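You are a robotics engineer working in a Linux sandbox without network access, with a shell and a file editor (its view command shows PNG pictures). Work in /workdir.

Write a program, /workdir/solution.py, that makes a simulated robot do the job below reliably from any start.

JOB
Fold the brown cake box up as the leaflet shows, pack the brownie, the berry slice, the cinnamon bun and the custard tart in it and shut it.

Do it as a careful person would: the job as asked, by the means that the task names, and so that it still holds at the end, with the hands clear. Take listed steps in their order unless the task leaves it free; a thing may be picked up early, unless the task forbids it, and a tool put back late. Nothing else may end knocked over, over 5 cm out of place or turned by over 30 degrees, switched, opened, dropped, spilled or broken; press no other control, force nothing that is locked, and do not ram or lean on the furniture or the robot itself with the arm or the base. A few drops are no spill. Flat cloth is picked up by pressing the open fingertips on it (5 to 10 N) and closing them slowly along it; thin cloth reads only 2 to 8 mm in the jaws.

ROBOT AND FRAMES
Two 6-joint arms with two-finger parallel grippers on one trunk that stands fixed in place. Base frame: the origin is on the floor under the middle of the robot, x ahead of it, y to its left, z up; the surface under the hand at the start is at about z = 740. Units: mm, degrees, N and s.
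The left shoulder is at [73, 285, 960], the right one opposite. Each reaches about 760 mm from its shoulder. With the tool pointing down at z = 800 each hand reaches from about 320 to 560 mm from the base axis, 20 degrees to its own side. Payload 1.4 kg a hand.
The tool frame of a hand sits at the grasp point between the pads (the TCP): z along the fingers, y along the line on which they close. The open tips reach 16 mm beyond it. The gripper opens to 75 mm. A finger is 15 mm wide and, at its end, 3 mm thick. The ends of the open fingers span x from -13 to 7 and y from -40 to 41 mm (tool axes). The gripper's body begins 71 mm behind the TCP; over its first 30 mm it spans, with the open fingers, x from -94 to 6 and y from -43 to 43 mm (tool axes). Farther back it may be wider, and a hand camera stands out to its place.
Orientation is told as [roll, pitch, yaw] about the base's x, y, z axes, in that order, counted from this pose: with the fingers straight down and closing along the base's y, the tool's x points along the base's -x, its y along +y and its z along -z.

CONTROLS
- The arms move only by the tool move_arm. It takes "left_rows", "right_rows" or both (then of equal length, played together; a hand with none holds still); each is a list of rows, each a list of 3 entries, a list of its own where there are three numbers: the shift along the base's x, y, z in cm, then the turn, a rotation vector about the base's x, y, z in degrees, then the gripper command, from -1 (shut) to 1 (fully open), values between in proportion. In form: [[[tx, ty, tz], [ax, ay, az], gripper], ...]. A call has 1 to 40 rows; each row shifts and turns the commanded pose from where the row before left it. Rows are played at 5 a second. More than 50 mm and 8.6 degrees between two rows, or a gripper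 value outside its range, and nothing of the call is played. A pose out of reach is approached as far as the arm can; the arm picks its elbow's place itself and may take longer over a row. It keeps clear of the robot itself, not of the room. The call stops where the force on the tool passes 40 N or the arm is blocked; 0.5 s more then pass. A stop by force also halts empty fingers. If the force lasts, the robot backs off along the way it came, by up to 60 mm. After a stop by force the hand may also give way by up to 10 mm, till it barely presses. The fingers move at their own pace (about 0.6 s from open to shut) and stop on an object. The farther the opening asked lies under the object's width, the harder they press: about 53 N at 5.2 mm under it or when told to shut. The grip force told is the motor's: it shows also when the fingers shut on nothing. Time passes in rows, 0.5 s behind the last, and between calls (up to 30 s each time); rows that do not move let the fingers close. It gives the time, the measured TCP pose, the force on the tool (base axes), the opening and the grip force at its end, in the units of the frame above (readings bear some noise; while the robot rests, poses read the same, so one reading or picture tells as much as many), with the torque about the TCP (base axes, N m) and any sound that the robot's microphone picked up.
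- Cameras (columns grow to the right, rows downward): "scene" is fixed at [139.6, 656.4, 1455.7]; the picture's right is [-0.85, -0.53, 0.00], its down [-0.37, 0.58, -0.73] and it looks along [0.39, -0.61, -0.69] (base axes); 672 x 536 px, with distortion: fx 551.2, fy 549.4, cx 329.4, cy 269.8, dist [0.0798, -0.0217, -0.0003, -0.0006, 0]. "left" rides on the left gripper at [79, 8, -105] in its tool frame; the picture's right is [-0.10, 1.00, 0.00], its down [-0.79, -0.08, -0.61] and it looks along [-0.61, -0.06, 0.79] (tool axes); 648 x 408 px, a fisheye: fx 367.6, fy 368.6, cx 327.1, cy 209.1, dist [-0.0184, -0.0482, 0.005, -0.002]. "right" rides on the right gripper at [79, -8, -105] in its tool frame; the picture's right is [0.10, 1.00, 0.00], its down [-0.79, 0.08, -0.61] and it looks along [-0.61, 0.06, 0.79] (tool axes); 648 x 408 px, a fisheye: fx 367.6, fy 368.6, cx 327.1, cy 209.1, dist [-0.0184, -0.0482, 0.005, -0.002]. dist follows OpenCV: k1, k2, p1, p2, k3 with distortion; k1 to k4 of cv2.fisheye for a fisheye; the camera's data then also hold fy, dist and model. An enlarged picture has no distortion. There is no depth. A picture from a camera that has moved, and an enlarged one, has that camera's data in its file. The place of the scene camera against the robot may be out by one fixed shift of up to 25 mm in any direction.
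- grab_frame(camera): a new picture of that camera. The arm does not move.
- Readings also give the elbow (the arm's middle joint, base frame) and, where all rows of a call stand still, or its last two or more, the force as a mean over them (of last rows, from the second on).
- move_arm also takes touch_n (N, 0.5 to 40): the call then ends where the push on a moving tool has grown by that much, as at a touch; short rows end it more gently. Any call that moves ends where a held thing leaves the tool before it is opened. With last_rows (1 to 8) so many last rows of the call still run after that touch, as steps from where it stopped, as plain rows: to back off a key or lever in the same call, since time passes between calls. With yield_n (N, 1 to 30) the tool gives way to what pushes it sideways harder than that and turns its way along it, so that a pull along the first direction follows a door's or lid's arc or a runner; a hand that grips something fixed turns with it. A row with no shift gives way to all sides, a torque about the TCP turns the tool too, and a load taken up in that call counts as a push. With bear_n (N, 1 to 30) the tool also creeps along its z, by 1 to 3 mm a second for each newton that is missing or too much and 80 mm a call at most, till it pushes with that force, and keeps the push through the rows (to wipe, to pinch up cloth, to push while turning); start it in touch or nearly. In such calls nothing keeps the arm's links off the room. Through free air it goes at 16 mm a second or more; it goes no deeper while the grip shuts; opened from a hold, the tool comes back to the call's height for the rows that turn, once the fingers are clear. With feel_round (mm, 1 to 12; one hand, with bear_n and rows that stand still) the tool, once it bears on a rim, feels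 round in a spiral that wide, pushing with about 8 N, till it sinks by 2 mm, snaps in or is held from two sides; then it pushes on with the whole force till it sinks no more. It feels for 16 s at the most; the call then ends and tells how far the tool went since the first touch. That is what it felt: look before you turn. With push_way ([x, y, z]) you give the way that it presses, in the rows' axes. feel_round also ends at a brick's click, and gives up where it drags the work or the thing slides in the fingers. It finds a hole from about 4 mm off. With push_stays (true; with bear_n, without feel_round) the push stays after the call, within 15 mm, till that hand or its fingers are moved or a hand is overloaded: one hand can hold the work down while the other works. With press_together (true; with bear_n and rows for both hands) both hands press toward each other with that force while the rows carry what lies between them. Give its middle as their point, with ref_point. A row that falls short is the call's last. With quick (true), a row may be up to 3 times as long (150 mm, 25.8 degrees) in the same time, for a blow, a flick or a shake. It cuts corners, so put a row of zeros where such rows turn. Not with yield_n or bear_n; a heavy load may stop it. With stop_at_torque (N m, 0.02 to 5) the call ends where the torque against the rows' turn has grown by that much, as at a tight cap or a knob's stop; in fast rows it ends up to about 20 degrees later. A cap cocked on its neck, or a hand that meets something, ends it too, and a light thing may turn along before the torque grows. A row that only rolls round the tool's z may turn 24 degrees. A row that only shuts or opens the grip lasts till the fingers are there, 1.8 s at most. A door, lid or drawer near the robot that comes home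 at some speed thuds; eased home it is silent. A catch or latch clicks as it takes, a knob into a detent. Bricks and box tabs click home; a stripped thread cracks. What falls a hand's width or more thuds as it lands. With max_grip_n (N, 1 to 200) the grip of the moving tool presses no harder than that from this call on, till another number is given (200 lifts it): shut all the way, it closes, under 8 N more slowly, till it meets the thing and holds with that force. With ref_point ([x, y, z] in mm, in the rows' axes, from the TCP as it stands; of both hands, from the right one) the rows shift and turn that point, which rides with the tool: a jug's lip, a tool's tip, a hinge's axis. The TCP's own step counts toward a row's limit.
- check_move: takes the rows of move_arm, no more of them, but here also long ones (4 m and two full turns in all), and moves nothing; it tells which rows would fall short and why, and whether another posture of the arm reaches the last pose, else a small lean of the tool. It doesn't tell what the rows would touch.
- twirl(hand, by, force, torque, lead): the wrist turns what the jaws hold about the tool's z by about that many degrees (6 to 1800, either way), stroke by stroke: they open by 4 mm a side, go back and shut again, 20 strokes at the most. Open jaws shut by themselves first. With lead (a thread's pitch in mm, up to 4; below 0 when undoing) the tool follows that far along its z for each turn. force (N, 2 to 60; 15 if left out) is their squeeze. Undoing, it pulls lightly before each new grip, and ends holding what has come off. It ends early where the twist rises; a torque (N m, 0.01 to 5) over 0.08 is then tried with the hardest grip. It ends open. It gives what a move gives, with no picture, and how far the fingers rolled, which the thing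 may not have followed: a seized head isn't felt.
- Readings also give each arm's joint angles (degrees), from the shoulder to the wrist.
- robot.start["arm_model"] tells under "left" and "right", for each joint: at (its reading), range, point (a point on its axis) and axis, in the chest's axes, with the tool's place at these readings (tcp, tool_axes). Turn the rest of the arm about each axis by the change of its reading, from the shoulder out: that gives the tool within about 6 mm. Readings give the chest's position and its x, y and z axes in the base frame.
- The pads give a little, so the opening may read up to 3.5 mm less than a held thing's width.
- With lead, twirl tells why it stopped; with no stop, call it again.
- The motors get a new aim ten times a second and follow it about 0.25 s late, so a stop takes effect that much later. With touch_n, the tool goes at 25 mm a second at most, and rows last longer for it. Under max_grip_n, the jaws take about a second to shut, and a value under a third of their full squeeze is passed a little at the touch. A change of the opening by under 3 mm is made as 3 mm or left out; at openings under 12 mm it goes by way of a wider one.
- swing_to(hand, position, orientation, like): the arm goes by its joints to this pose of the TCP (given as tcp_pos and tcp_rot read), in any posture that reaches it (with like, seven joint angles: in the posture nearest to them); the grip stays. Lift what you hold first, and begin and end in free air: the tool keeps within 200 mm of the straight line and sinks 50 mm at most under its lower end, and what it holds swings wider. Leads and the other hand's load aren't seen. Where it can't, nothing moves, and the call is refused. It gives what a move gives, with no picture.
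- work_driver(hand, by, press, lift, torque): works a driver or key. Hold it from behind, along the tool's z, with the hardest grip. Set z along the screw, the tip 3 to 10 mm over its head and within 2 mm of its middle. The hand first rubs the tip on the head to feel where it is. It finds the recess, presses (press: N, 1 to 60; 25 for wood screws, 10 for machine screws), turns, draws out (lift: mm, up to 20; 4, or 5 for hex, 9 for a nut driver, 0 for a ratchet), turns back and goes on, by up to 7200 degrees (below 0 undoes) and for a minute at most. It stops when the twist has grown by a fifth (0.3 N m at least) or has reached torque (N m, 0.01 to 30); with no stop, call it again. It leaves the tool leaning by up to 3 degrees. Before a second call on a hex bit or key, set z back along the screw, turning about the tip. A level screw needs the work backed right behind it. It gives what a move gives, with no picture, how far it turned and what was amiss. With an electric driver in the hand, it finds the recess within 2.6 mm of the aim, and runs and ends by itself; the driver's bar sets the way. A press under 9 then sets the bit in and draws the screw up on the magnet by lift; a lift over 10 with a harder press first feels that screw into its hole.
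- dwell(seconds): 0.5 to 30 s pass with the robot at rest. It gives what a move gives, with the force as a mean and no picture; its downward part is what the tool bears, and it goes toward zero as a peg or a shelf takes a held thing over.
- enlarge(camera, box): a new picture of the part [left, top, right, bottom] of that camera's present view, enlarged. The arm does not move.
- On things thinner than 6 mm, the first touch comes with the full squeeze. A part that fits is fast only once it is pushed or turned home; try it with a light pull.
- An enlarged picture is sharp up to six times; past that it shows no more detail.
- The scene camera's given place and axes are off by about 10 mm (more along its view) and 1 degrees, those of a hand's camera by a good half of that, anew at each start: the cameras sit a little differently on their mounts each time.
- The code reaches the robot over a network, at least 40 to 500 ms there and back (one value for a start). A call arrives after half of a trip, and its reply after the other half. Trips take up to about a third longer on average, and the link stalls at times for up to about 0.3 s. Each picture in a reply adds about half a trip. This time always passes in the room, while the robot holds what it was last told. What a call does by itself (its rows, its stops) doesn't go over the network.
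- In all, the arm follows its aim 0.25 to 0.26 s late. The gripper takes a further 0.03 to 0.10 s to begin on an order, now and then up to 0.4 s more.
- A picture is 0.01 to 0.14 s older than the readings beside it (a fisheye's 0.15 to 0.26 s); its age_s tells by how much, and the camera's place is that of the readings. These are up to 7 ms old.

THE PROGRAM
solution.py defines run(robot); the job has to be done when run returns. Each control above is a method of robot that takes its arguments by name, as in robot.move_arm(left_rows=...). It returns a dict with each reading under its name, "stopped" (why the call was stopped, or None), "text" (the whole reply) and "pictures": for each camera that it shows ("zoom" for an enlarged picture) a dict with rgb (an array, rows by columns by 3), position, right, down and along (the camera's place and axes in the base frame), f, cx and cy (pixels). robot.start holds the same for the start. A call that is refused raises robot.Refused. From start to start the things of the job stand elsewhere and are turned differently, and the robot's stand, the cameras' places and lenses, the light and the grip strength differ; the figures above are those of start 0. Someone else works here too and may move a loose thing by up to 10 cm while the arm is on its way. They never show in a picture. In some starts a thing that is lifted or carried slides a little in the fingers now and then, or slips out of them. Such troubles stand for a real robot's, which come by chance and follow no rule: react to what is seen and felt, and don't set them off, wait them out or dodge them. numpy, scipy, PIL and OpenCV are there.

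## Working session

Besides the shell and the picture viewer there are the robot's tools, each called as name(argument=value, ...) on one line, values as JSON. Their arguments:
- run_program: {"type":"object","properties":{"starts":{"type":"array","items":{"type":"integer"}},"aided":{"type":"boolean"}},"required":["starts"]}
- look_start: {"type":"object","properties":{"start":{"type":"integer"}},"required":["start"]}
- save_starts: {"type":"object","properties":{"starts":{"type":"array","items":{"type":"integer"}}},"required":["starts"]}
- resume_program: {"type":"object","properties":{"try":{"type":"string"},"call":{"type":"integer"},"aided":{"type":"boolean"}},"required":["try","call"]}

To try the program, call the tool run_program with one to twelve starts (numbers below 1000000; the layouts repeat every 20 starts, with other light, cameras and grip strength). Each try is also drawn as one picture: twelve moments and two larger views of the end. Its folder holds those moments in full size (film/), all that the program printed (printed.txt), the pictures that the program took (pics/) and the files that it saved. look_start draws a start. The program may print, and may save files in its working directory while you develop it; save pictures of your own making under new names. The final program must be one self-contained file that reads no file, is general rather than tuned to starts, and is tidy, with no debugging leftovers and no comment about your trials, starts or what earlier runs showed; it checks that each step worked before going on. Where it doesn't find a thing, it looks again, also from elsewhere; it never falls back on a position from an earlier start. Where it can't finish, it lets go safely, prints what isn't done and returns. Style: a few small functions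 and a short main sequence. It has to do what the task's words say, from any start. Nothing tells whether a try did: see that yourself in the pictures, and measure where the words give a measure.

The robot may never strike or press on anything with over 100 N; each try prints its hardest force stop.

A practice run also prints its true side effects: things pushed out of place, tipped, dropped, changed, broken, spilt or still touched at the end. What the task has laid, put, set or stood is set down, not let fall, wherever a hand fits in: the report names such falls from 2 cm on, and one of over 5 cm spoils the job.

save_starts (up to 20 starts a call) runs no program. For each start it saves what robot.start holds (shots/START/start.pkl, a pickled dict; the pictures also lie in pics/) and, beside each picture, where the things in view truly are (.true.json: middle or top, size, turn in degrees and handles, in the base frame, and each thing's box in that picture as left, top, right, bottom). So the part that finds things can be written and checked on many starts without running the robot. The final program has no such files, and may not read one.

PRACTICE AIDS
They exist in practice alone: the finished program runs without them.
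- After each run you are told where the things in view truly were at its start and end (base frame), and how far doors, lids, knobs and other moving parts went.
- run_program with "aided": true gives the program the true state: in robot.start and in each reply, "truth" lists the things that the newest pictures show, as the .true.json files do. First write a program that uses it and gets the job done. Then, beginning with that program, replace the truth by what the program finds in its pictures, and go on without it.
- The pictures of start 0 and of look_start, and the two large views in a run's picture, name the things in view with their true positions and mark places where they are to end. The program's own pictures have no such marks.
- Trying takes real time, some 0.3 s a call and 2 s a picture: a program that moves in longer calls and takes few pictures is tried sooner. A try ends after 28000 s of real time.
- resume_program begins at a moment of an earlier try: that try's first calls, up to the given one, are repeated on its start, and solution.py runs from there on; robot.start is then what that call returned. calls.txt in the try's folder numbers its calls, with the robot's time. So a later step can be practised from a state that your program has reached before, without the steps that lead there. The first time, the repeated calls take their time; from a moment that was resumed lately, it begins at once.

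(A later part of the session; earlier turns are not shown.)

```bash
cd /workdir/d3; cat eye.py belief.py rig.py
```

```text
# ---------------------------------------------------------------- seeing

FINGER = [np.array([[6, 22.3, -46], [6.3, 17.8, -36], [5.3, 7.75, -9], [6.4, 2.8, 14]]), np.array([[6.5, 2, 15.3], [6.5, 0.8, 15.3]]),
          np.array([[4.5, 0, 16], [-5, 0, 16], [-18, 0.1, 2], [-37.3, 1.3, -20]])]


def prepare(pic):
    """Adds a picture's brightness and its brownness."""
    rgb = cv2.GaussianBlur(pic['rgb'].astype(np.float32), (0, 0), 0.8)
    pic['grey'], pic['brown'] = rgb.mean(2), rgb[..., 0] - rgb[..., 2]
    pic['clear'] = np.ones(rgb.shape[:2], bool)
    return pic


def finger_outline(width):
    parts = [along(line, step) for line, step in zip(FINGER, (3, 0.3, 2.5))]
    P, ways = np.vstack([p[0] for p in parts]) + [0, width / 2, 0], np.vstack([p[1] for p in parts])
    return np.vstack([P, P * [1, -1, 1]]), np.vstack([-ways, ways * [1, -1, 1]])


def solve(residuals, x, information, rounds=2, soft=1.0):
    """Robust Gauss-Newton steps on residuals(x), with x expected near zero; gives x and its information."""
    for _ in range(rounds):
        r = residuals(x)
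        J = np.column_stack([(residuals(x + d) - r) * 100 for d in np.eye(len(x)) / 100])
        step = np.zeros(len(x))
        for _ in range(6):
            w = 1 / (1 + ((r + J @ step) / soft)**2)
            H = J.T * w @ J * GRAIN / soft**2 + information
            step = -np.linalg.solve(H, J.T @ (w * r) * GRAIN / soft**2 + information @ x)
        x = x + step
    return x, H


GRAIN = 0.3


def camera_in_hand(pic, mount, width):
    """Where the camera truly sits in the tool's frame, from the fingers' outline; and the share of it that was found."""
    P, ways = finger_outline(width)

    def seen(x):
        T = inv(mount @ twist(x))
        return image_normals(pic, apply(T, P), ways @ T[:3, :3].T)

    n = seen(np.zeros(6))[1]
    shifts = np.stack(np.meshgrid(*[np.arange(-21, 22, 1.5)] * 3), -1).reshape(-1, 3)
    uv, light = project(pic, apply(inv(mount), P[::2]) - shifts[:, None]), np.log(cv2.GaussianBlur(pic['grey'], (0, 0), 1.5) + 10)
    contrast = np.clip(sample(light, uv + 3 * n[::2]) - sample(light, uv - 3 * n[::2]), -0.5, 0.5).sum(1)
    x = np.r_[shifts[contrast.argmax()], 0, 0, 0]
    for reach in (6, 4, 3):
        (uv, n), s = seen(x), np.arange(-reach - 1, reach + 2.0)
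        profile = sample(pic['grey'], uv[:, None] + s[:, None] * n[:, None])
        offset, height = best_step(profile[:, 2:] - profile[:, :-2], s[1:-1])
        goal, good = uv + offset[:, None] * n, height > 8
        x, _ = solve(lambda x: ((seen(x)[0] - goal) * n).sum(1)[good], x, np.diag(1 / np.array([8, 8, 8, 0.4, 0.4, 0.4])**2), soft=reach / 10)
    return mount @ twist(x), np.mean(good & (np.abs(((seen(x)[0] - goal) * n).sum(1)) < 0.7))


def hide_gripper(pic, mount, width):
    """Marks the part of a hand camera's picture that its own gripper covers."""
    covered = np.zeros(pic['grey'].shape, np.uint8)
    finger = np.vstack([FINGER[0], FINGER[2], [[-80, 0, -68], [7, 0, -72], [7, 25, -72], [7, 25, -58]]]) + [0, width / 2, 0]
    palm = np.array([[x, y, z] for x, z in ((9, -66), (9, -100), (-90, -70)) for y in np.linspace(-45, 45, 7)])
    for part in (finger, finger * [1, -1, 1], palm):
        cv2.fillConvexPoly(covered, cv2.convexHull(project(pic, apply(inv(mount), part)).astype(np.int32)), 1)
    pic['clear'] = cv2.dilate(covered, np.ones((7, 7), np.uint8)) == 0


def find_edges(pic, places, reach, skip):
    """Looks across each of the box's expected edges for the real one: index, pixel found, normal; and how many were sought."""
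    i, uv, n, outline = visible_edges(pic, places)
    use = (outline | (reach <= 12)) & ~owned_by(skip)[i]
    i, uv, n, outline = i[use], uv[use], n[use], outline[use]
    if not len(i):
        return i, uv, n, 0
    s = np.arange(-reach - 3, reach + 4.0)
    at = uv[:, None] + s[:, None] * n[:, None]
    grey, brown = (sum(sample(pic[k], at + d * n[:, None, ::-1] * [1, -1]) for d in (-1.5, 0, 1.5)) / 3 for k in ('grey', 'brown'))
    tint, before, after = brown / (grey + 10), slice(0, -6), slice(6, None)
    drop = (brown[:, 2:-4] - brown[:, 4:-2]) * (tint[:, before] > 0.25) * (tint[:, after] < 0.25) * (grey[:, after] > 0.5 * grey[:, before])
    change = np.abs(grey[:, 2:-4] - grey[:, 4:-2]) * (tint[:, before] > 0.25) * (tint[:, after] > 0.25)
    offset, height = best_step(np.where(outline[:, None], drop, change), s[3:-3])
    goal = uv + offset[:, None] * n
    good = (height > 5) & (sample(pic['clear'].astype(np.float32), goal)[:] > 0.9)
    return i[good], goal[good], n[good], len(i)


# ---------------------------------------------------------------- what is known

CREASES = [name for name in PANELS if name != 'floor' and name[0] != 'tab']
SLACK = np.array([1.3, 1.3, 1.3, 0.3, 0.3, 0.3])
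TABLE = 740.0


class Belief:
    """One Gaussian over the errors of the arms and the scene camera, the box's place and its crease angles."""

    def __init__(self):
        spreads = {'box': [150, 150, 4, 0.2, 0.2, 30], 'scene': [15, 15, 15, 1, 1, 1], **{name: [0.05] for name in CREASES}}
        for hand in SIDE:
            spreads[hand], spreads[hand, 'slack'] = [1, 1, 1, 2, 2, 2, 5, 5, 3], SLACK
        ends = np.cumsum([len(s) for s in spreads.values()])
        self.at = {name: np.arange(end - len(s), end) for (name, s), end in zip(spreads.items(), ends)}
        self.mean, self.cov = np.zeros(ends[-1]), np.diag(np.concatenate(list(spreads.values()))**2)
        self.mean[self.at['box'][:3]] = 380, 120, TABLE

    def box(self, m=None):
        return twist((self.mean if m is None else m)[self.at['box']])

    def angles(self, m=None):
        return {name: (self.mean if m is None else m)[self.at[name][0]] for name in CREASES}

    def spread(self, name):
        return np.sqrt(np.diag(self.cov)[self.at[name]])

    def error(self, hand, q):
        """The matrix that gives, from the mean, how far the tool truly lies from its reading at these joint angles."""
        T, points, axes = chain(hand, q)
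        A = np.zeros((6, len(self.mean)))
        shift = np.vstack([np.radians(np.cross(axes, T[:3, 3] - points)), np.eye(3)])
        A[:, self.at[hand]] = np.hstack([shift @ T[:3, :3], np.vstack([axes, np.zeros((3, 3))]) @ T[:3, :3]]).T
        A[:, self.at[hand, 'slack']] = np.eye(6)
        return A

    def loosen(self, name, spread, keep=1.0):
        i = self.at[name]
        self.mean[i] *= keep
        self.cov[i] *= keep
        self.cov[:, i] *= keep
        self.cov[i, i] += np.square(spread)

    def expect(self, crease, angle, spread):
        self.loosen(crease, spread, keep=0)
        self.mean[self.at[crease]] = angle

    def places(self, m, camera):
        T = inv(camera(m)) @ self.box(m)
        return {name: T @ place for name, place in folded(self.angles(m)).items()}

    def fit(self, pic, camera, start, reaches, skip=()):
        """Fits the box's edges to a picture; camera(mean) is its pose. Gives mean, covariance, edges matched and sought."""
        x, H = start - self.mean, inv(self.cov)
        for reach in reaches:
            i, goal, n, sought = find_edges(pic, self.places(self.mean + x, camera), reach, skip)

            def residuals(x):
                return ((project(pic, edge_points(self.places(self.mean + x, camera), i)[0]) - goal) * n).sum(1)

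            if len(i) < 10:
                return self.mean, self.cov, 0, max(sought, 1)
            x, H = solve(residuals, x, inv(self.cov), rounds=1, soft=max(reach / 5, 0.7))
        return self.mean + x, inv(H), int((np.abs(residuals(x)) < 1.2).sum()), sought

    def search(self, pic, camera, span):
        """The mean with the box shifted and turned to where its outline best parts brown from not brown."""
        places, view = self.places(self.mean, camera), inv(camera(self.mean))
        P, ways = edge_points(places, slice(None, None, 9))
        P = np.vstack([P + s * unit(np.cross(ways, P)) for s in (-11, 11)])
        card = np.isfinite(cast(places, unit(P))[0])
        P, weight = apply(inv(places['floor']), P), np.where(card, 1 / card.sum(), -0.7 / (~card).sum())
        tint = pic['brown'] / (pic['grey'] + 10)
        score = np.where(pic['clear'], np.where((tint > 0.25) & (tint < 0.9), 1, -1), 0).astype(np.float32)
        score = np.pad(cv2.GaussianBlur(score, (0, 0), 3), 1)
        shifts = np.stack(np.meshgrid(*[np.arange(-span, span + 1, 10.0)] * 2, [0]), -1).reshape(-1, 3)
        best = (-np.inf, None)
        for turn in range(-48, 49, 4):
            m = self.mean.copy()
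            m[self.at['box'][5]] += turn
            fits = sample(score, project(pic, apply(view, apply(self.box(m), P) + shifts[:, None])) + 1) @ weight
            m[self.at['box'][:3]] += shifts[fits.argmax()]
            best = max(best, (fits.max(), m), key=lambda b: b[0])
        return best[1]

    def scan(self, pic, camera, mean, crease, angles):
        """Of these angles of a crease, the one that best explains what is brown and how it is shaded."""
        options = [self.places(np.where(np.arange(len(mean)) == self.at[crease][0], a, mean), camera) for a in angles]
        uv = np.vstack([project(pic, edge_points(places, owned_by(family(crease)))[0]) for places in options[::3]])
        swept = cv2.fillConvexPoly(np.zeros(pic['grey'].shape, np.uint8), cv2.convexHull(uv.astype(np.int32)), 1)
        rows, cols = np.nonzero(cv2.dilate(swept, np.ones((9, 9), np.uint8)) & pic['clear'])
        if len(rows) < 200:
            return mean[self.at[crease][0]]
        rows, cols = np.random.default_rng(0).permutation(np.c_[rows, cols])[:2500].T
        sight, light = rays(pic, np.c_[cols, rows]), np.log(pic['grey'][rows, cols] + 10)
        brown, costs = pic['brown'][rows, cols] > 0.25 * (pic['grey'][rows, cols] + 10), []
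        for places in options:
            far, normal = cast(places, sight)
            card, face = np.isfinite(far), np.round(normal @ [5, 11, 17])
            shades = [light[card & brown & (face == f)] for f in np.unique(face[card & brown])]
            costs.append((card != brown).sum() + sum(np.minimum(np.abs(s - np.median(s)), 0.4).sum() * 2 for s in shades))
        return angles[np.argmin(costs)]


# ---------------------------------------------------------------- the robot

TIP = np.array([0, 0, 16.0])


class Trouble(Exception):
    """A step did not work."""


class Rig:
    """The robot, moved by where its hands truly are."""

    def __init__(self, robot):
        self.robot, self.last, self.belief = robot, robot.start, Belief()
        self.command = {hand: self.reading(hand) for hand in SIDE}
        self.opening = {hand: 75.0 for hand in SIDE}
        self.told = {hand: inv(self.reading(hand)) @ camera_pose(robot.start['pictures'][hand]) for hand in SIDE}
        self.mount, self.looked_from = {}, dict(self.command)
        self.furniture, self.table_edge, self.busy = [], 0, set()

    def reading(self, hand):
        return pose(self.last[hand + '_tcp_pos'], Rotation.from_euler('xyz', self.last[hand + '_tcp_rot'], degrees=True).as_matrix() @ DOWN)

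    def joints(self, hand):
        return np.delete(np.array(self.last[hand + '_joint angles'], float), 2)

    def width(self, hand):
        return min(75.0, self.last[hand + '_width'])

    def tool(self, hand):
        """Where the tool truly is."""
        return self.reading(hand) @ twist(self.belief.error(hand, self.joints(hand)) @ self.belief.mean)

    def joints_for(self, hand, T):
        q = ik(hand, T)
        for _ in range(2):
            if np.isnan(q[0]):
                raise Trouble(f'the {hand} hand cannot reach {T[:3, 3].round()}')
            q = ik(hand, T @ inv(twist(self.belief.error(hand, q) @ self.belief.mean)))
        if np.isnan(q[0]):
            raise Trouble(f'the {hand} hand cannot reach {T[:3, 3].round()}')
        return q

    def aim(self, hand, T, force=None, at=TIP):
        """The pose to command so that the soft arm comes to T, pushing with that force at that point of the tool."""
        q = self.joints_for(hand, T)
        return fk(hand, q if force is None else q + torques(hand, q, force, at) / STIFFNESS)

    def steps(self, hand, way, step, turn):
        """Divides a list of (commanded pose, opening) into rows' worth."""
        steps, last = [], self.command[hand]
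        for T, opening in way:
            shift, spin = T[:3, 3] - last[:3, 3], untwist(T @ inv(last))[3:]
            n = int(max(np.linalg.norm(shift) / step, np.linalg.norm(spin) / turn)) + 1
            steps += [(pose(last[:3, 3] + shift * i / n, twist(np.r_[0, 0, 0, spin * i / n])[:3, :3] @ last[:3, :3]), opening) for i in range(1, n + 1)]
            last = T
        return steps

    def row(self, hand, T, opening):
        shift, spin = T[:3, 3] - self.command[hand][:3, 3], untwist(T @ inv(self.command[hand]))[3:]
        self.command[hand], self.opening[hand] = T, opening
        return [(shift / 10).tolist(), spin.tolist(), float(np.clip(opening / 37.5 - 1, -1, 1))]

    def play(self, ways, step=40, turn=8, wait=0, **options):
        """Moves one hand or both along their ways; false if that was stopped."""
        while ways:
            steps = {hand: self.steps(hand, way, step, turn) for hand, way in ways.items()}
            count = max(map(len, steps.values())) + wait
            steps = {hand: s + s[-1:] * (count - len(s)) for hand, s in steps.items()}
            self.last = self.robot.move_arm(**{hand + '_rows': [self.row(hand, *s) for s in steps[hand][:40]] for hand in steps}, **options)
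            note(self, ways)
            played, stopped = 40, self.last['stopped']
            if stopped:
                self.command.update({hand: self.reading(hand) for hand in ways})
                if 'left the tool' not in str(stopped):
                    return False
                played = int(re.search(r'stopped in row (\d+)', self.last['text'])[1]) - 1
            ways, wait = {hand: s[played:] for hand, s in steps.items() if s[played:]}, 0
        return True

    def go(self, hand, T, opening=None, force=None, at=TIP, **options):
        return self.play({hand: [(self.aim(hand, T, force, at), self.opening[hand] if opening is None else opening)]}, **options)

    def grip(self, hand, opening, **options):
        return self.play({hand: [(self.command[hand], opening)]}, **options)

    def settle(self, hand, T, within=0.8):
        """Takes up what the joints' friction leaves of a move through free air."""
        for _ in range(4):
            if np.linalg.norm(apply(self.tool(hand), TIP) - apply(T, TIP)) < within:
                break
            q = ik(hand, self.command[hand]) + self.joints_for(hand, T) - ik(hand, self.reading(hand))
            if np.isnan(q[0]) or not self.play({hand: [(fk(hand, q), self.opening[hand])]}):
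                break

    def push(self, hand):
        return -np.array(self.last[hand + '_ft_force'])

    def picture(self, name):
        """A new picture, and the function that gives its camera's true pose from the belief's mean."""
        self.last = {**self.last, **self.robot.grab_frame(camera=name)}
        pic = prepare(self.last['pictures'][name])
        if name == 'scene':
            return pic, lambda m: camera_pose(pic) @ twist(m[self.belief.at['scene']])
        if name not in self.mount:
            self.mount[name], share = camera_in_hand(pic, self.told[name], self.width(name))
        hide_gripper(pic, self.mount[name], self.width(name))
        read, error = camera_pose(pic) @ inv(self.told[name]), self.belief.error(name, self.joints(name))
        moved = untwist(inv(self.looked_from[name]) @ read)
        keep = 0.9 * np.exp(-np.linalg.norm(moved / [150, 150, 150, 40, 40, 40]))
        self.belief.loosen((name, 'slack'), SLACK * np.sqrt(1 - keep**2), keep)
        self.looked_from[name] = read
        return pic, lambda m: read @ twist(error @ m) @ self.mount[name]

    def look(self, name, shifted=2.0, span=0, skip=(), crease=None, angles=range(0, 125, 4)):
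        """Brings the belief up to date with a picture of the box, which may have shifted, and have one crease at a new angle."""
        pic, camera = self.picture(name)
        belief = self.belief
        belief.loosen('box', np.array([1, 1, 0, 0, 0, 0.4]) * shifted)
        start = belief.search(pic, camera, span) if span else belief.mean
        reaches = (40, 25, 12, 6, 3) if span or shifted > 4 else (20, 12, 6, 3)
        if crease:
            start, reaches = belief.fit(pic, camera, start, reaches, family(crease))[0].copy(), (10, 6, 3)
            start[belief.at[crease]] = angle = belief.scan(pic, camera, start, crease, angles)
            belief.expect(crease, angle, 5)
        mean, cov, matched, sought = belief.fit(pic, camera, start, reaches, skip)
        good = matched > 25 and matched > 0.5 * sought
        if good:
            belief.mean, belief.cov = mean, cov
        noted(self, name, pic, camera, mean, matched, sought)
        return good
```

```bash
cd /workdir/d3; cat core.py carry.py lid.py e1.py dbg.py mk.sh off.py
```

```text
# ---------------------------------------------------------------- planning
# A track is a list of parts, a part a list of (pose, opening); the first part brings the hand to the card.
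# A step offers its tracks as tracks(box, angles), each under a key.

PARK = {hand: ik(hand, pose([250, 560 * s, 960], rot(Z, 50 * s) @ DOWN)) for hand, s in SIDE.items()}


def tool_pose(tips, way, camera):
    """The tool with the middle of its fingertips at a point, pointing this way, its camera toward that side."""
    z = unit(way)
    x = unit(camera - np.dot(camera, z) * z)
    return pose(np.asarray(tips, float) - 16 * z, np.column_stack([x, np.cross(z, x), z]))


def back(T, by):
    return T @ pose(-by * Z)


def above(T, by):
    return pose(by * Z) @ T


def cards(box, angles, but=()):
    """The panels that stand off the table, as solids."""
    return [SHAPES[name][0] @ inv(box @ T) for name, T in folded(angles).items() if name not in but and apply(T, SHAPES[name][1])[:, 2].max() > 9]


def swept(hand, part):
    return np.vstack([balls(hand, ik(hand, T), width) for T, width in part])


def other_arm(rig, hand):
    """Balls on the other arm, where it holds something or else where it is parked."""
    hand = OTHER[hand]
    return balls(hand, rig.joints(hand) if hand in rig.busy else PARK[hand], rig.width(hand))


def spare(rig, b, card, arm):
    """The room round an arm's balls, in mm; a mm from the card counts as 3."""
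    palm = b[:-11][b[:-11, 3] > 12]
    return min(clearance(b[:-3], BODY + rig.furniture), 3 * clearance(b, card), gap(b, arm) - 35, gap(palm, b[-3:]), (palm[:, 2] - palm[:, 3]).min() - TABLE + 10)


def room(rig, hand, part, card, arm):
    """The least room along a part of a track; a degree left to a joint counts as 3 mm."""
    part = part[:-1:max(1, len(part) // 4)] + part[-1:]
    joints = [ik(hand, T) for T, _ in part]
    least = min(min(3 * margin(q), 2 * (q[2] - 30)) for q in joints)
    return least - 99 if least < 0 else min(least, *(spare(rig, balls(hand, q, width), card, arm) for q, (_, width) in zip(joints, part)))


def roomiest(rig, hand, tracks, moving, box=None, angles=None, arm=None, enough=30):
    """(room, key, track) for the first track with enough room, or else for that with the most."""
    box, angles = rig.belief.box() if box is None else box, angles or rig.belief.angles()
    whole, still, arm = cards(box, angles), cards(box, angles, moving), other_arm(rig, hand) if arm is None else arm
    best = (-np.inf, None, None)
    for key, track in tracks(box, angles):
        least = np.inf
        for i, part in enumerate(track):
            if least > best[0]:
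                least = min(least, room(rig, hand, part, still if i else whole, arm))
        best = max(best, (least, key, track), key=lambda b: b[0])
        if least > enough:
            break
    return best


def standing_room(rig, box, angles):
    """The room that the box would have on the table at this place."""
    P = apply(box, edge_points(folded(angles), slice(None, None, 3))[0])
    walls = apply(box, [[-87, -45, 0], [-87, 45, 0], [0, 91, 0]])[:, 0].min() - rig.table_edge
    return min(clearance(np.c_[P, np.zeros(len(P))], BODY + rig.furniture), walls + 25)


def best_place(rig, usual, work, angles=None, enough=25):
    """A place for the box near the usual (x, y, yaw), with room for it and, by work(box), for the hands."""
    offsets = np.stack(np.meshgrid(*[np.arange(-3, 4)] * 3), -1).reshape(-1, 3)
    best = (-np.inf, None)
    for offset in offsets[np.argsort((offsets**2).sum(1), kind='stable')]:
        x, y, yaw = usual + offset * [20, 25, 8]
        box = pose([x, y, rig.belief.box()[2, 3]], rot(Z, yaw))
        least = standing_room(rig, box, angles or rig.belief.angles())
        if least > best[0]:
            best = max(best, (min(least, work(box)), box), key=lambda b: b[0])
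        if best[0] > enough - 1.5 * (offset**2).sum():
            break
    print('  place room %.0f' % best[0], untwist(best[1])[[0, 1, 5]])  # DEBUG
    return best[1]


# ---------------------------------------------------------------- moving

def follow(rig, hand, part, force=None, **options):
    if not rig.play({hand: [(rig.aim(hand, T, force), width) for T, width in part]}, **options):
        raise Trouble(f'the {hand} hand ran into something')


def joint_path(corners):
    """Joint angles a row apart, from the first of these to the last."""
    return [q for a, b in zip(corners, corners[1:]) if np.abs(b - a).max() > 0.01
            for q in np.linspace(a, b, int(np.abs((b - a) / [4.5, 4.5, 5, 7, 7, 7]).max()) + 2)[1:]]


def travel(rig, hand, goal, width):
    """Swings the arm to these joint angles, raised as far as it takes to clear what is in the way."""
    start, card, arm = rig.joints(hand), cards(rig.belief.box(), rig.belief.angles()), balls(OTHER[hand], rig.joints(OTHER[hand]), 75)

    def raised(first, second, bend):
        up = np.array([0, -1, bend, 1 - bend, 0, 0])
        return joint_path([start, *np.clip([start + first * up, goal + second * up], LOW + 3, HIGH - 3), goal])

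    def cost(path):
        return sum(max(0, 70 - spare(rig, balls(hand, q, 75), card, arm))**2 for q in path) + 300 * len(path)

    if np.abs(goal - start).max() > 1:
        path = min((raised(a, b, bend) for a in (0, 12, 28) for b in (0, 12, 28) for bend in (0, 0.6)), key=cost)
        if not rig.play({hand: [(fk(hand, q), width) for q in path]}, step=48, turn=8.4, max_grip_n=200):
            raise Trouble(f'the {hand} arm ran into something')
        rig.command[hand] = rig.reading(hand)


def park(rig, hand):
    if hand not in rig.busy and np.abs(rig.joints(hand) - PARK[hand]).max() > 6:
        travel(rig, hand, PARK[hand], 75)


def approach(rig, hand, tracks, moving=(), arm=None, **look):
    """Chooses a track, goes to its start and looks there, anew if the box has been moved. Gives the key and the track."""
    park(rig, OTHER[hand])
    for _ in range(4):
        least, key, track = roomiest(rig, hand, tracks, moving, arm=arm)
        print('  plan', hand, getattr(tracks, 'func', tracks).__name__, 'room %.0f' % least, key)  # DEBUG
        if least < -10:
            raise Trouble(f'the {hand} hand has no room to work')
        before = rig.belief.box()
        travel(rig, hand, rig.joints_for(hand, track[0][0][0]), track[0][0][1])
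        rig.look(hand, **look)
        if np.linalg.norm(untwist(inv(before) @ rig.belief.box()) * [1, 1, 1, 0, 0, 2]) < 25:
            return key, dict(tracks(rig.belief.box(), rig.belief.angles()))[key]
    raise Trouble('the box does not stay in its place')


def press(rig, hand, T, force):
    """Builds up a downward push of that force, with the tool over the pose T."""
    for _ in range(8):
        pressed = -rig.push(hand)[2]
        if pressed > force - 4:
            break
        rig.go(hand, above(T, (rig.tool(hand) - T)[2, 3]), force=-min(force, pressed + 10) * Z, step=8)


def between(A, B, count):
    """Poses from A to B, both lying flat."""
    turn = untwist(B @ inv(A))[5]
    return [pose(A[:3, 3] + f * (B - A)[:3, 3], rot(Z, f * turn) @ A[:3, :3]) for f in np.linspace(0, 1, count)]


class Stance:
    """A hand's way of working at a crease. In the crease's frame x points outward, away from the floor of the box.
    The fingers close along x, the camera lies toward c * y, and the hand leans toward the camera.
    Pad 1 is the outer one, pad -1 the inner one, 0 their middle."""

    def __init__(self, rig, hand, box, crease, offset, c, lean):
        _, at, axis, _ = PANELS[crease]
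        self.rig, self.hand, self.c, self.lean = rig, hand, c, lean
        self.frame = box @ pose(np.array([*at, 0]) + offset * np.abs(axis), np.column_stack([np.cross(Z, axis), -axis, Z]))

    def corner(self, pad, width):
        return np.array([np.interp(self.lean, [-5, 5], [-5, 6.5]), self.c * pad * width / 2, 16])

    def pose(self, x, z, width=0, tilt=0, pad=-1):
        """The tool's pose with that pad's tip at (x, z), the hand tilted inward."""
        R = rot(Y, -tilt) @ rot(X, -self.c * self.lean) @ np.column_stack([self.c * Y, self.c * X, -Z])
        return self.frame @ pose([x, 0, z] - R @ self.corner(pad, width), R)

    def part(self, keys):
        return [(self.pose(*key), key[2]) for key in keys]

    def stop(self, x, z, width=0, tilt=0, pad=-1, force=(0, 0), opening=None):
        aim = self.rig.aim(self.hand, self.pose(x, z, width, tilt, pad), self.frame[:3, [0, 2]] @ force, self.corner(pad, width))
        return aim, width if opening is None else opening

    def go(self, *stops, **options):
        return self.rig.play({self.hand: stops}, **options)

    def width(self):
        return self.rig.width(self.hand)

    def tip(self, pad=-1, more=0):
        return apply(inv(self.frame) @ self.rig.tool(self.hand), self.corner(pad, self.width() + more))[[0, 2]]

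    def push(self):
        return self.rig.push(self.hand) @ self.frame[:3, [0, 2]]


def stances(rig, hand, crease, offsets, leans, parts):
    """The tracks that these parts, lists of (x, z, width, tilt), give in each stance."""
    def tracks(box, angles):
        for key in ((offset, c, lean) for lean in leans for offset in offsets for c in (-1, 1)):
            yield key, [Stance(rig, hand, box, crease, *key).part(keys) for keys in parts]
    return tracks


# ---------------------------------------------------------------- shifting the box

def tipped(box, grasp, crease, most):
    """The part in which a hand tips the box over a crease, that crease just off the table."""
    _, at, axis, _ = PANELS[crease]
    return [(above(box, min(3, a / 5)) @ hinge([*at, 0], -axis, a) @ grasp, 0) for a in np.linspace(0, most, 13 if most else 1)]


def carry_tracks(goal, crease, most, box, angles):
    t = np.sign(PANELS[crease][1][1]) if most else 0
    for lean in (-20 * t, -30 * t, -10 * t, 0) if most else (0, 20, -20):
        for s in (s for s in (-1, 1) if angles['side', s] > 50):
            for v in (35 * t, 0) if most else (25, -25):
                for c in (-1, 1):
                    grasp = folded({('side', s): 88})['side', s] @ tool_pose([s * 110, v, 1.5], rot(Z, s * lean) @ (-s * X), c * Y)
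                    way = [(B @ grasp, 0) for B in between(box, goal, 8)]
                    yield (lean, s, v, c), ([(above(box @ grasp, 70), 60), (box @ grasp, 60)], way, tipped(goal, grasp, crease, most), [(goal @ grasp, 40), (above(goal @ grasp, 70), 40)])


def carry(rig, goal, crease='back', most=0):
    """The left hand slides the box to a place by a side wall, and there tips it over a crease."""
    belief = rig.belief
    come, *_, go = approach(rig, 'left', partial(carry_tracks, goal, crease, most), PANELS, shifted=10)[1]
    follow(rig, 'left', come, step=20)
    rig.grip('left', 0, max_grip_n=200, wait=4); tell(rig, 'left', 'pinch')
    grasp = inv(belief.box()) @ rig.tool('left')
    follow(rig, 'left', [(B @ grasp, 0) for B in between(belief.box(), goal, 8)], -1.5 * Z, step=15, turn=3, wait=1)
    if most:
        arc = tipped(goal, grasp, crease, most)
        for part in (arc[:7], arc[7:], arc[::-1]):
            follow(rig, 'left', part, step=15, turn=6); tell(rig, 'left', 'tip')
        belief.expect(crease, 0.6 * most - 10, 6)
    rig.grip('left', 40, wait=2)
    follow(rig, 'left', go, step=20)
    belief.mean[belief.at['box']] = untwist(goal)
    rig.look('left', shifted=8)
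    print('carried', bstr(rig.belief), tstr())


def front_tracks(goal, box, angles):
    for lean in (30, 40):
        for u in (0, -30):
            for c in (-1, 1):
                grasp = tool_pose([u, -88, 22], rot(Y, -lean) @ -Z, c * X)
                yield (lean, u, c), ([(back(box @ grasp, 75), 45), (box @ grasp, 45)], [(B @ grasp, 0) for B in between(box, goal, 10)])


def hold_front(rig, goal):
    belief = rig.belief
    if 'right' not in rig.busy:
        key, (come, _) = approach(rig, 'right', partial(front_tracks, goal), PANELS, shifted=3)
        follow(rig, 'right', come, step=20)
        rig.grip('right', 0, max_grip_n=200, wait=3)
        rig.busy.add('right')
    park(rig, 'left')
    way = [(B @ inv(belief.box()) @ rig.tool('right'), 0) for B in between(belief.box(), goal, 8)]
    follow(rig, 'right', way, -2 * Z, step=15, turn=3)
    press(rig, 'right', way[-1][0], 16); tell(rig, 'right', 'hold')
    belief.mean[belief.at['box']] = untwist(goal)
    rig.look('scene', shifted=8)


def way(angle):
    return np.array([np.cos(np.radians(angle)), np.sin(np.radians(angle))])


def behind_lid(back, lid, length, overlap, tilt=-35):
    """The key that has the fingertip so far below the far edge of a lid of that length."""
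    return (*(51 * way(back) + length * way(back + lid) - overlap * way(max(back + lid, 105 + tilt))), 0, tilt)


def raise_tracks(rig):
    sweep = [behind_lid(0.62 * a, 0.38 * a, 216, np.interp(a, [15, 70, 130], [50, 72, 95])) for a in np.linspace(15, 115, 12)]
    return [[(305, 80, 0, -35), (300, 9, 0, -35)], [(252, 9, 0, -35)], sweep, [(40, 175, 0, -35), (130, 170, 0, -35), (200, 190, 0, -35)]]


def raise_lid(rig, usual):
    belief, parts = rig.belief, raise_tracks(rig)
    tracks = stances(rig, 'left', 'back', (0, 30, -30), (20, 35, 5, -10), parts)
    hold_front(rig, best_place(rig, usual, lambda box: roomiest(rig, 'left', tracks, family('back'), box, arm=balls('right', PARK['right'], 0))[0]))
    key, _ = approach(rig, 'left', tracks, family('back'))
    h, held = Stance(rig, 'left', belief.box(), 'back', *key), rig.tool('right')
    come, under, sweep, leave = ([h.stop(*key) for key in keys] for keys in parts)
    h.go(*come, step=20)
    follow(rig, 'right', [(belief.box() @ hinge([0, -93, 0], X, a) @ inv(belief.box()) @ held, 0) for a in (0, 6, 12)], -4 * Z, turn=3); tell(rig, 'right', 'tilt')
    h.go(*under, step=10); tell(rig, 'left', 'under')
    follow(rig, 'right', [(held, 0)], -8 * Z, turn=3)
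    press(rig, 'right', held, 16); tell(rig, 'right', 'down')
    for part in (sweep[:4], sweep[4:8], sweep[8:]):
        h.go(*part, step=15); tell(rig, 'left', 'sweep')
    h.go(*leave, step=20); tell(rig, 'left', 'left')
    belief.expect('back', 33, 6); belief.expect('lid', 16, 6); belief.loosen('tuck', 2)
    print(rig.look('left', shifted=3), rig.look('scene', shifted=0), bstr(belief)); fine('back', 'lid', 'tuck')


def wing_tracks(s, box, angles):
    name = ('wing', s)
    for raised in (0, 20, -15):
        for lean in (0, 20, -15, 35):
            for c in (-1, 1):
                grasp = tool_pose([s * 114, 279, 1.5], rot(Z, -s * lean) @ -Y, c * s * X)
                def at(a, f=1):
                    return box @ folded({**angles, 'back': angles['back'] + raised * f, name: a})[name] @ grasp
                yield (raised, lean, c), ([(back(at(15, 0), 45), 56), (at(15, 0), 56)], [(at(a, min(1, i / 6)), 0) for i, a in enumerate(np.linspace(15, 132, 13))],
                       [(at(a, f), 0) for a, f in zip(np.linspace(132, 72, 7), np.linspace(1, 0, 7))], [(at(72, 0), 30), (back(at(72, 0), 45), 30)])


def fork_tracks(s, box, angles):
    lid = box @ folded(angles)['lid']
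    for lean in (0, 25, -25):
        for c in (-1, 1):
            def at(d, z, l=279):
                return lid @ tool_pose([s * (82.3 + d), l, z], rot(Z, -s * lean) @ -Y, c * s * X)
            yield (lean, c), ([(at(55, 6, 310), 44), (at(50, 6), 44)], [(at(20, 6), 44), (at(0, 6), 44), (at(-15, 4), 36), (at(-25, 3), 26)], [(at(-25, 3), 50), (at(10, 6), 50), (at(50, 6, 300), 50)])


def tuck_tracks(box, angles):
    for low in (15, 33):
        for lean in (0, 20, 40, -20):
            for c in (-1, 1):
                grasp = tool_pose([0, 329, 1.5], rot(Z, lean) @ -Y, c * X)
                def at(a, f):
                    return box @ folded({**angles, 'back': angles['back'] * (1 - f) + low * f, 'tuck': a})['tuck'] @ grasp
                yield (low, lean, c), ([(back(at(32, 0), 45), 75), (at(32, 0), 75)], [(at(a, f), 0) for a, f in zip(np.linspace(32, 125, 10), np.linspace(0, 1, 10))],
                       [(at(a, f), 0) for a, f in zip(np.linspace(125, 66, 7), np.linspace(1, 0, 7))], [(at(66, 0), 30), (back(at(66, 0), 45), 30)])


def reach_lid(rig, tracks):
    rig.belief.loosen('back', 2); rig.belief.loosen('lid', 1)
    come, *rest = approach(rig, 'left', tracks, family('back'), shifted=3)[1]
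    print('  look', bstr(rig.belief))
    follow(rig, 'left', come, step=20)
    return rest


def roll_flap(rig, name, tracks):
    turn, unturn, go = reach_lid(rig, tracks)
    rig.grip('left', 0, max_grip_n=200, wait=3); tell(rig, 'left', 'pinch')
    follow(rig, 'left', turn, step=12, turn=6); tell(rig, 'left', 'most')
    follow(rig, 'left', unturn, step=12, turn=8)
    rig.grip('left', go[0][1], wait=2)
    follow(rig, 'left', go, step=20); tell(rig, 'left', 'free')
    rig.belief.expect(name, 68, 6)


def fold_wing(rig, s, usual):
    name, belief = ('wing', s), rig.belief
    work = lambda box: min(roomiest(rig, 'left', partial(f, s), family('back'), box, arm=balls('right', PARK['right'], 0))[0] for f in (wing_tracks, fork_tracks))
    hold_front(rig, best_place(rig, usual, work))
    roll_flap(rig, name, partial(wing_tracks, s))
    sweep, go = reach_lid(rig, partial(fork_tracks, s))
    for k in sweep:
        follow(rig, 'left', [k], step=6); tell(rig, 'left', 'fork')
    rig.grip('left', 0, max_grip_n=30, wait=6); tell(rig, 'left', 'squeeze')
    rig.grip('left', 50, max_grip_n=200, wait=2)
    follow(rig, 'left', go, step=15); tell(rig, 'left', 'free')
    belief.expect(name, 95, 6)


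def trial(rig):
    if stage(rig, 'h'):
        raise_lid(rig, (390, 170, 5))
    if stage(rig, 'i'):
        fold_wing(rig, -1, (390, 170, 3))
    if stage(rig, 'j'):
        fold_wing(rig, 1, (390, 160, 30))
    if stage(rig, 'k'):
        hold_front(rig, best_place(rig, (400, 160, 20), lambda box: roomiest(rig, 'left', tuck_tracks, family('back'), box, arm=balls('right', PARK['right'], 0))[0]))
        roll_flap(rig, 'tuck', tuck_tracks)
    if stage(rig, 'l'): pass


import pickle
np.set_printoptions(precision=1, suppress=True, linewidth=200)
LOG = []
TRUE = {}
NAMES = {'front wall': 'front', 'wall top': 'rim', 'inner wall': 'inner', 'back wall': 'back', 'lid': 'lid', 'lid flap': 'tuck'}
for _n, _s in (('left', -1), ('right', 1)):
    NAMES.update({_n + ' side': ('side', _s), _n + ' front ear': ('ear', _s, -1), _n + ' back ear': ('ear', _s, 1), _n + ' lid wing': ('wing', _s)})
def short(k): return k if isinstance(k, str) else k[0] + ''.join('-+'[s > 0] for s in k[1:])
def take(r):
    for t in r.get('truth') or []:
        n = t['name'].replace('brown cake box', '').strip()
        TRUE[NAMES.get(n, n or 'box')] = t
def tang(k): return TRUE.get(k, {}).get('now', np.nan)
def tstr(r=None):
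    if r: take(r)
    b = TRUE.get('box', {})
    return 'T[%s %s%s %s]' % (' '.join('%.0f' % v for v in b.get('centre', [])), b.get('yaw'), ' tilt%s' % b['tilt'] if b.get('tilt') else '', changed('T', {k: t['now'] for k, t in TRUE.items() if 'now' in t}))
SEEN = {}
def changed(kind, d):
    out = [(k, a) for k, a in d.items() if abs(a - SEEN.get((kind, k), 0)) > 2]
    SEEN.update({(kind, k): a for k, a in out})
    return ' '.join('%s=%.0f' % (short(k), a) for k, a in out)
def bstr(b, m=None):
    x = (b.mean if m is None else m)[b.at['box']]
    return 'B[%.0f %.0f %.1f %.1f %s]' % (*x[:3], x[5], changed('B', b.angles(m)))
def note(rig, ways):
    take(rig.last)
    odd = [re.sub(r' \(the readings.*|, approached as far as the arm can| on the tool passed its limit| \((left|right) hand\)', '', l)[:130] for l in rig.last['text'].split('\n') if not l.startswith(('left_', 'right_', 'chest', 'clock', 'stops so')) and 'joints allow' not in l]
    if odd: print('  ! %.0f' % rig.last['clock'], odd)
    LOG.append({'r': {k: v for k, v in rig.last.items() if k != 'pictures'}, 'cmd': dict(rig.command)})
def noted(rig, name, pic, camera, mean, matched, sought):
    take(rig.last)
    im = pic['rgb'].copy()
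    i, uv, n, outline = visible_edges(pic, rig.belief.places(mean, camera))
    for p, o in zip(uv, outline): cv2.circle(im, tuple((p * 8).astype(int).tolist()), 8, (0, 255, 255) if o else (255, 0, 0), -1, cv2.LINE_AA, 3)
    k = len(LOG); cv2.imwrite('v%03d_%s.jpg' % (k, name), im[:, :, ::-1])
    LOG.append({'r': {k: v for k, v in rig.last.items() if k != 'pictures'}, 'pic': {k: v for k, v in pic.items() if k not in ('grey', 'brown', 'clear')}, 'cam': name, 'mean': mean, 'cov': rig.belief.cov.copy(), 'mount': dict(rig.mount), 'told': rig.told, 'true': dict(TRUE)})
    if VERBOSE: print('  v%03d %s %d/%d' % (k, name, matched, sought), bstr(rig.belief, mean), tstr())
VERBOSE = False
def tell(rig, hand, what=''):
    r = rig.last
    print('  ' + what, apply(inv(rig.belief.box()) @ rig.tool(hand), TIP).round(), 'w%.1f/%.0f' % (r[hand + '_width'], r[hand + '_gripper_force']), 'F', (rig.push(hand) @ rig.belief.box()[:3, :3]).round(), tstr())
def fine(*names): print('     ', ' '.join('%s=%.1f' % (short(k), tang(k)) for k in names))
def tips(rig, h):
    T = inv(rig.belief.box()) @ rig.tool(h); w = rig.width(h)
    return np.round(apply(T, [[0, -w / 2, 16], [0, w / 2, 16]]), 1)
def say(rig, h, what=''):
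    r = rig.last
    print(what, '%.0fs' % r['clock'], h[0], *tips(rig, h), 'w%.1f/%.0fN' % (r[h + '_width'], r[h + '_gripper_force']), 'F', np.round(-np.array(r[h + '_ft_force']) @ rig.belief.box()[:3, :3]), tstr())
class Counted:
    def __init__(s, robot, n): s.r, s.n, s.start, s.Refused = robot, n, robot.start, robot.Refused
    def __getattr__(s, k):
        def f(**kw):
            out = getattr(s.r, k)(**kw); s.n += 1; take(out); return out
        return f
def mark(rig, name):
    d = {k: v for k, v in rig.__dict__.items() if k not in ('robot', 'belief', 'last')}
    pickle.dump({'rig': d, 'belief': rig.belief.__dict__, 'last': {k: v for k, v in rig.last.items() if k != 'pictures'}, 'n': rig.robot.n, 'name': name, 'true': TRUE}, open('mark_%s.pkl' % name, 'wb'))
    print('== mark', name, 'call', rig.robot.n, '%.0fs' % rig.last['clock'], tstr())
STAGE = [None]
def stage(rig, name):
    """True if this stage is to be run."""
    if STAGE[0] in (None, name):
        STAGE[0] = None; mark(rig, name); return True
    return False
def run(robot):
    take(robot.start)
    if 'RESUME' in globals():
        import base64, zlib
        d = pickle.loads(zlib.decompress(base64.b64decode(RESUME)))
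        rig = Rig.__new__(Rig); rig.furniture, rig.table_edge, rig.busy = [], 0, set(); rig.__dict__.update(d['rig']); rig.belief = Belief(); rig.belief.__dict__.update(d['belief'])
        rig.last, rig.robot, STAGE[0] = d['last'], Counted(robot, d['n']), d['name']; TRUE.update(d['true'])
    else: rig = Rig(Counted(robot, 0))
    try: trial(rig)
    except Exception as e:
        import traceback; print('CRASH', repr(e), [(f.name, f.lineno) for f in traceback.extract_tb(e.__traceback__)][2:], tstr())
    finally: pickle.dump(LOG, open('log.pkl', 'wb'))
#!/bin/bash
# mk.sh [-r mark.pkl] files...
R=""; if [ "$1" = "-r" ]; then R=$(realpath $2); shift 2; fi
cd /workdir/d3; cat geo.py arm.py blank.py eye.py belief.py rig.py core.py "$@" dbg.py > ../solution.py
if [ -n "$R" ]; then python3 -c "
import base64,zlib,pickle,sys
b=open('$R','rb').read(); print('RESUME =',base64.b64encode(zlib.compress(b))); print('resume at call',pickle.loads(b)['n'],file=sys.stderr)" >> ../solution.py; fi
python3 -m py_compile ../solution.py
import json,pickle,os,sys,time
_d='/workdir/d3'
for _f in os.environ.get('MODS','geo').split(): exec(open(f'{_d}/{_f}.py').read())
np.set_printoptions(precision=2,suppress=True,linewidth=170)
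def load(f):
    p=json.load(open(f.replace('.png','.json')))
    p={k:(np.array(v,float) if isinstance(v,list) else v) for k,v in p.items()}
    p['rgb']=cv2.imread(f)[:,:,::-1].copy(); return p
def save(f,rgb): cv2.imwrite(f,np.ascontiguousarray(rgb[:,:,::-1]))
def start(i):
    s=pickle.load(open(f'/workdir/shots/{i}/start.pkl','rb')); th={}
    for c in('scene','left','right'):
        for x in json.load(open(f'/workdir/shots/{i}/pics/000_{c}.true.json'))['things']: th[x['name'].replace('brown cake box','').strip()]=x
    return s,th
def sheet(ims,cols,f,scale=1):
    ims=[cv2.resize(i,None,fx=scale,fy=scale,interpolation=cv2.INTER_AREA) if scale!=1 else i for i in ims]
    h=max(i.shape[0] for i in ims);w=max(i.shape[1] for i in ims)
    W=np.full((h*((len(ims)+cols-1)//cols),w*cols,3),255,np.uint8)
    for k,i in enumerate(ims): W[k//cols*h:k//cols*h+i.shape[0],k%cols*w:k%cols*w+i.shape[1]]=i if i.ndim==3 else i[...,None]
    save(f,W)
def dots(im,uv,col=(0,255,255),r=1):
    for p in uv:
        if np.all(np.abs(p)<5000): cv2.circle(im,tuple((p*8).astype(int).tolist()),int(r*8),col,-1,cv2.LINE_AA,3)
    return im
def tool_of(r,h): return pose(r[h+'_tcp_pos'],Rotation.from_euler('xyz',r[h+'_tcp_rot'],degrees=True).as_matrix()@DOWN)
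class Fake:
    def __init__(s): s.furniture,s.table_edge,s.busy,s.belief=[],0,set(),Belief()
    def width(s,h): return 0
def B(x,y,yaw): return pose([x,y,740],rot(Z,yaw))
def angs(**k):
    a={n:0 for n in CREASES}
    for n in CREASES:
        for key,v in k.items():
            if key in (n, n[0]): a[n]=v
    return a
```

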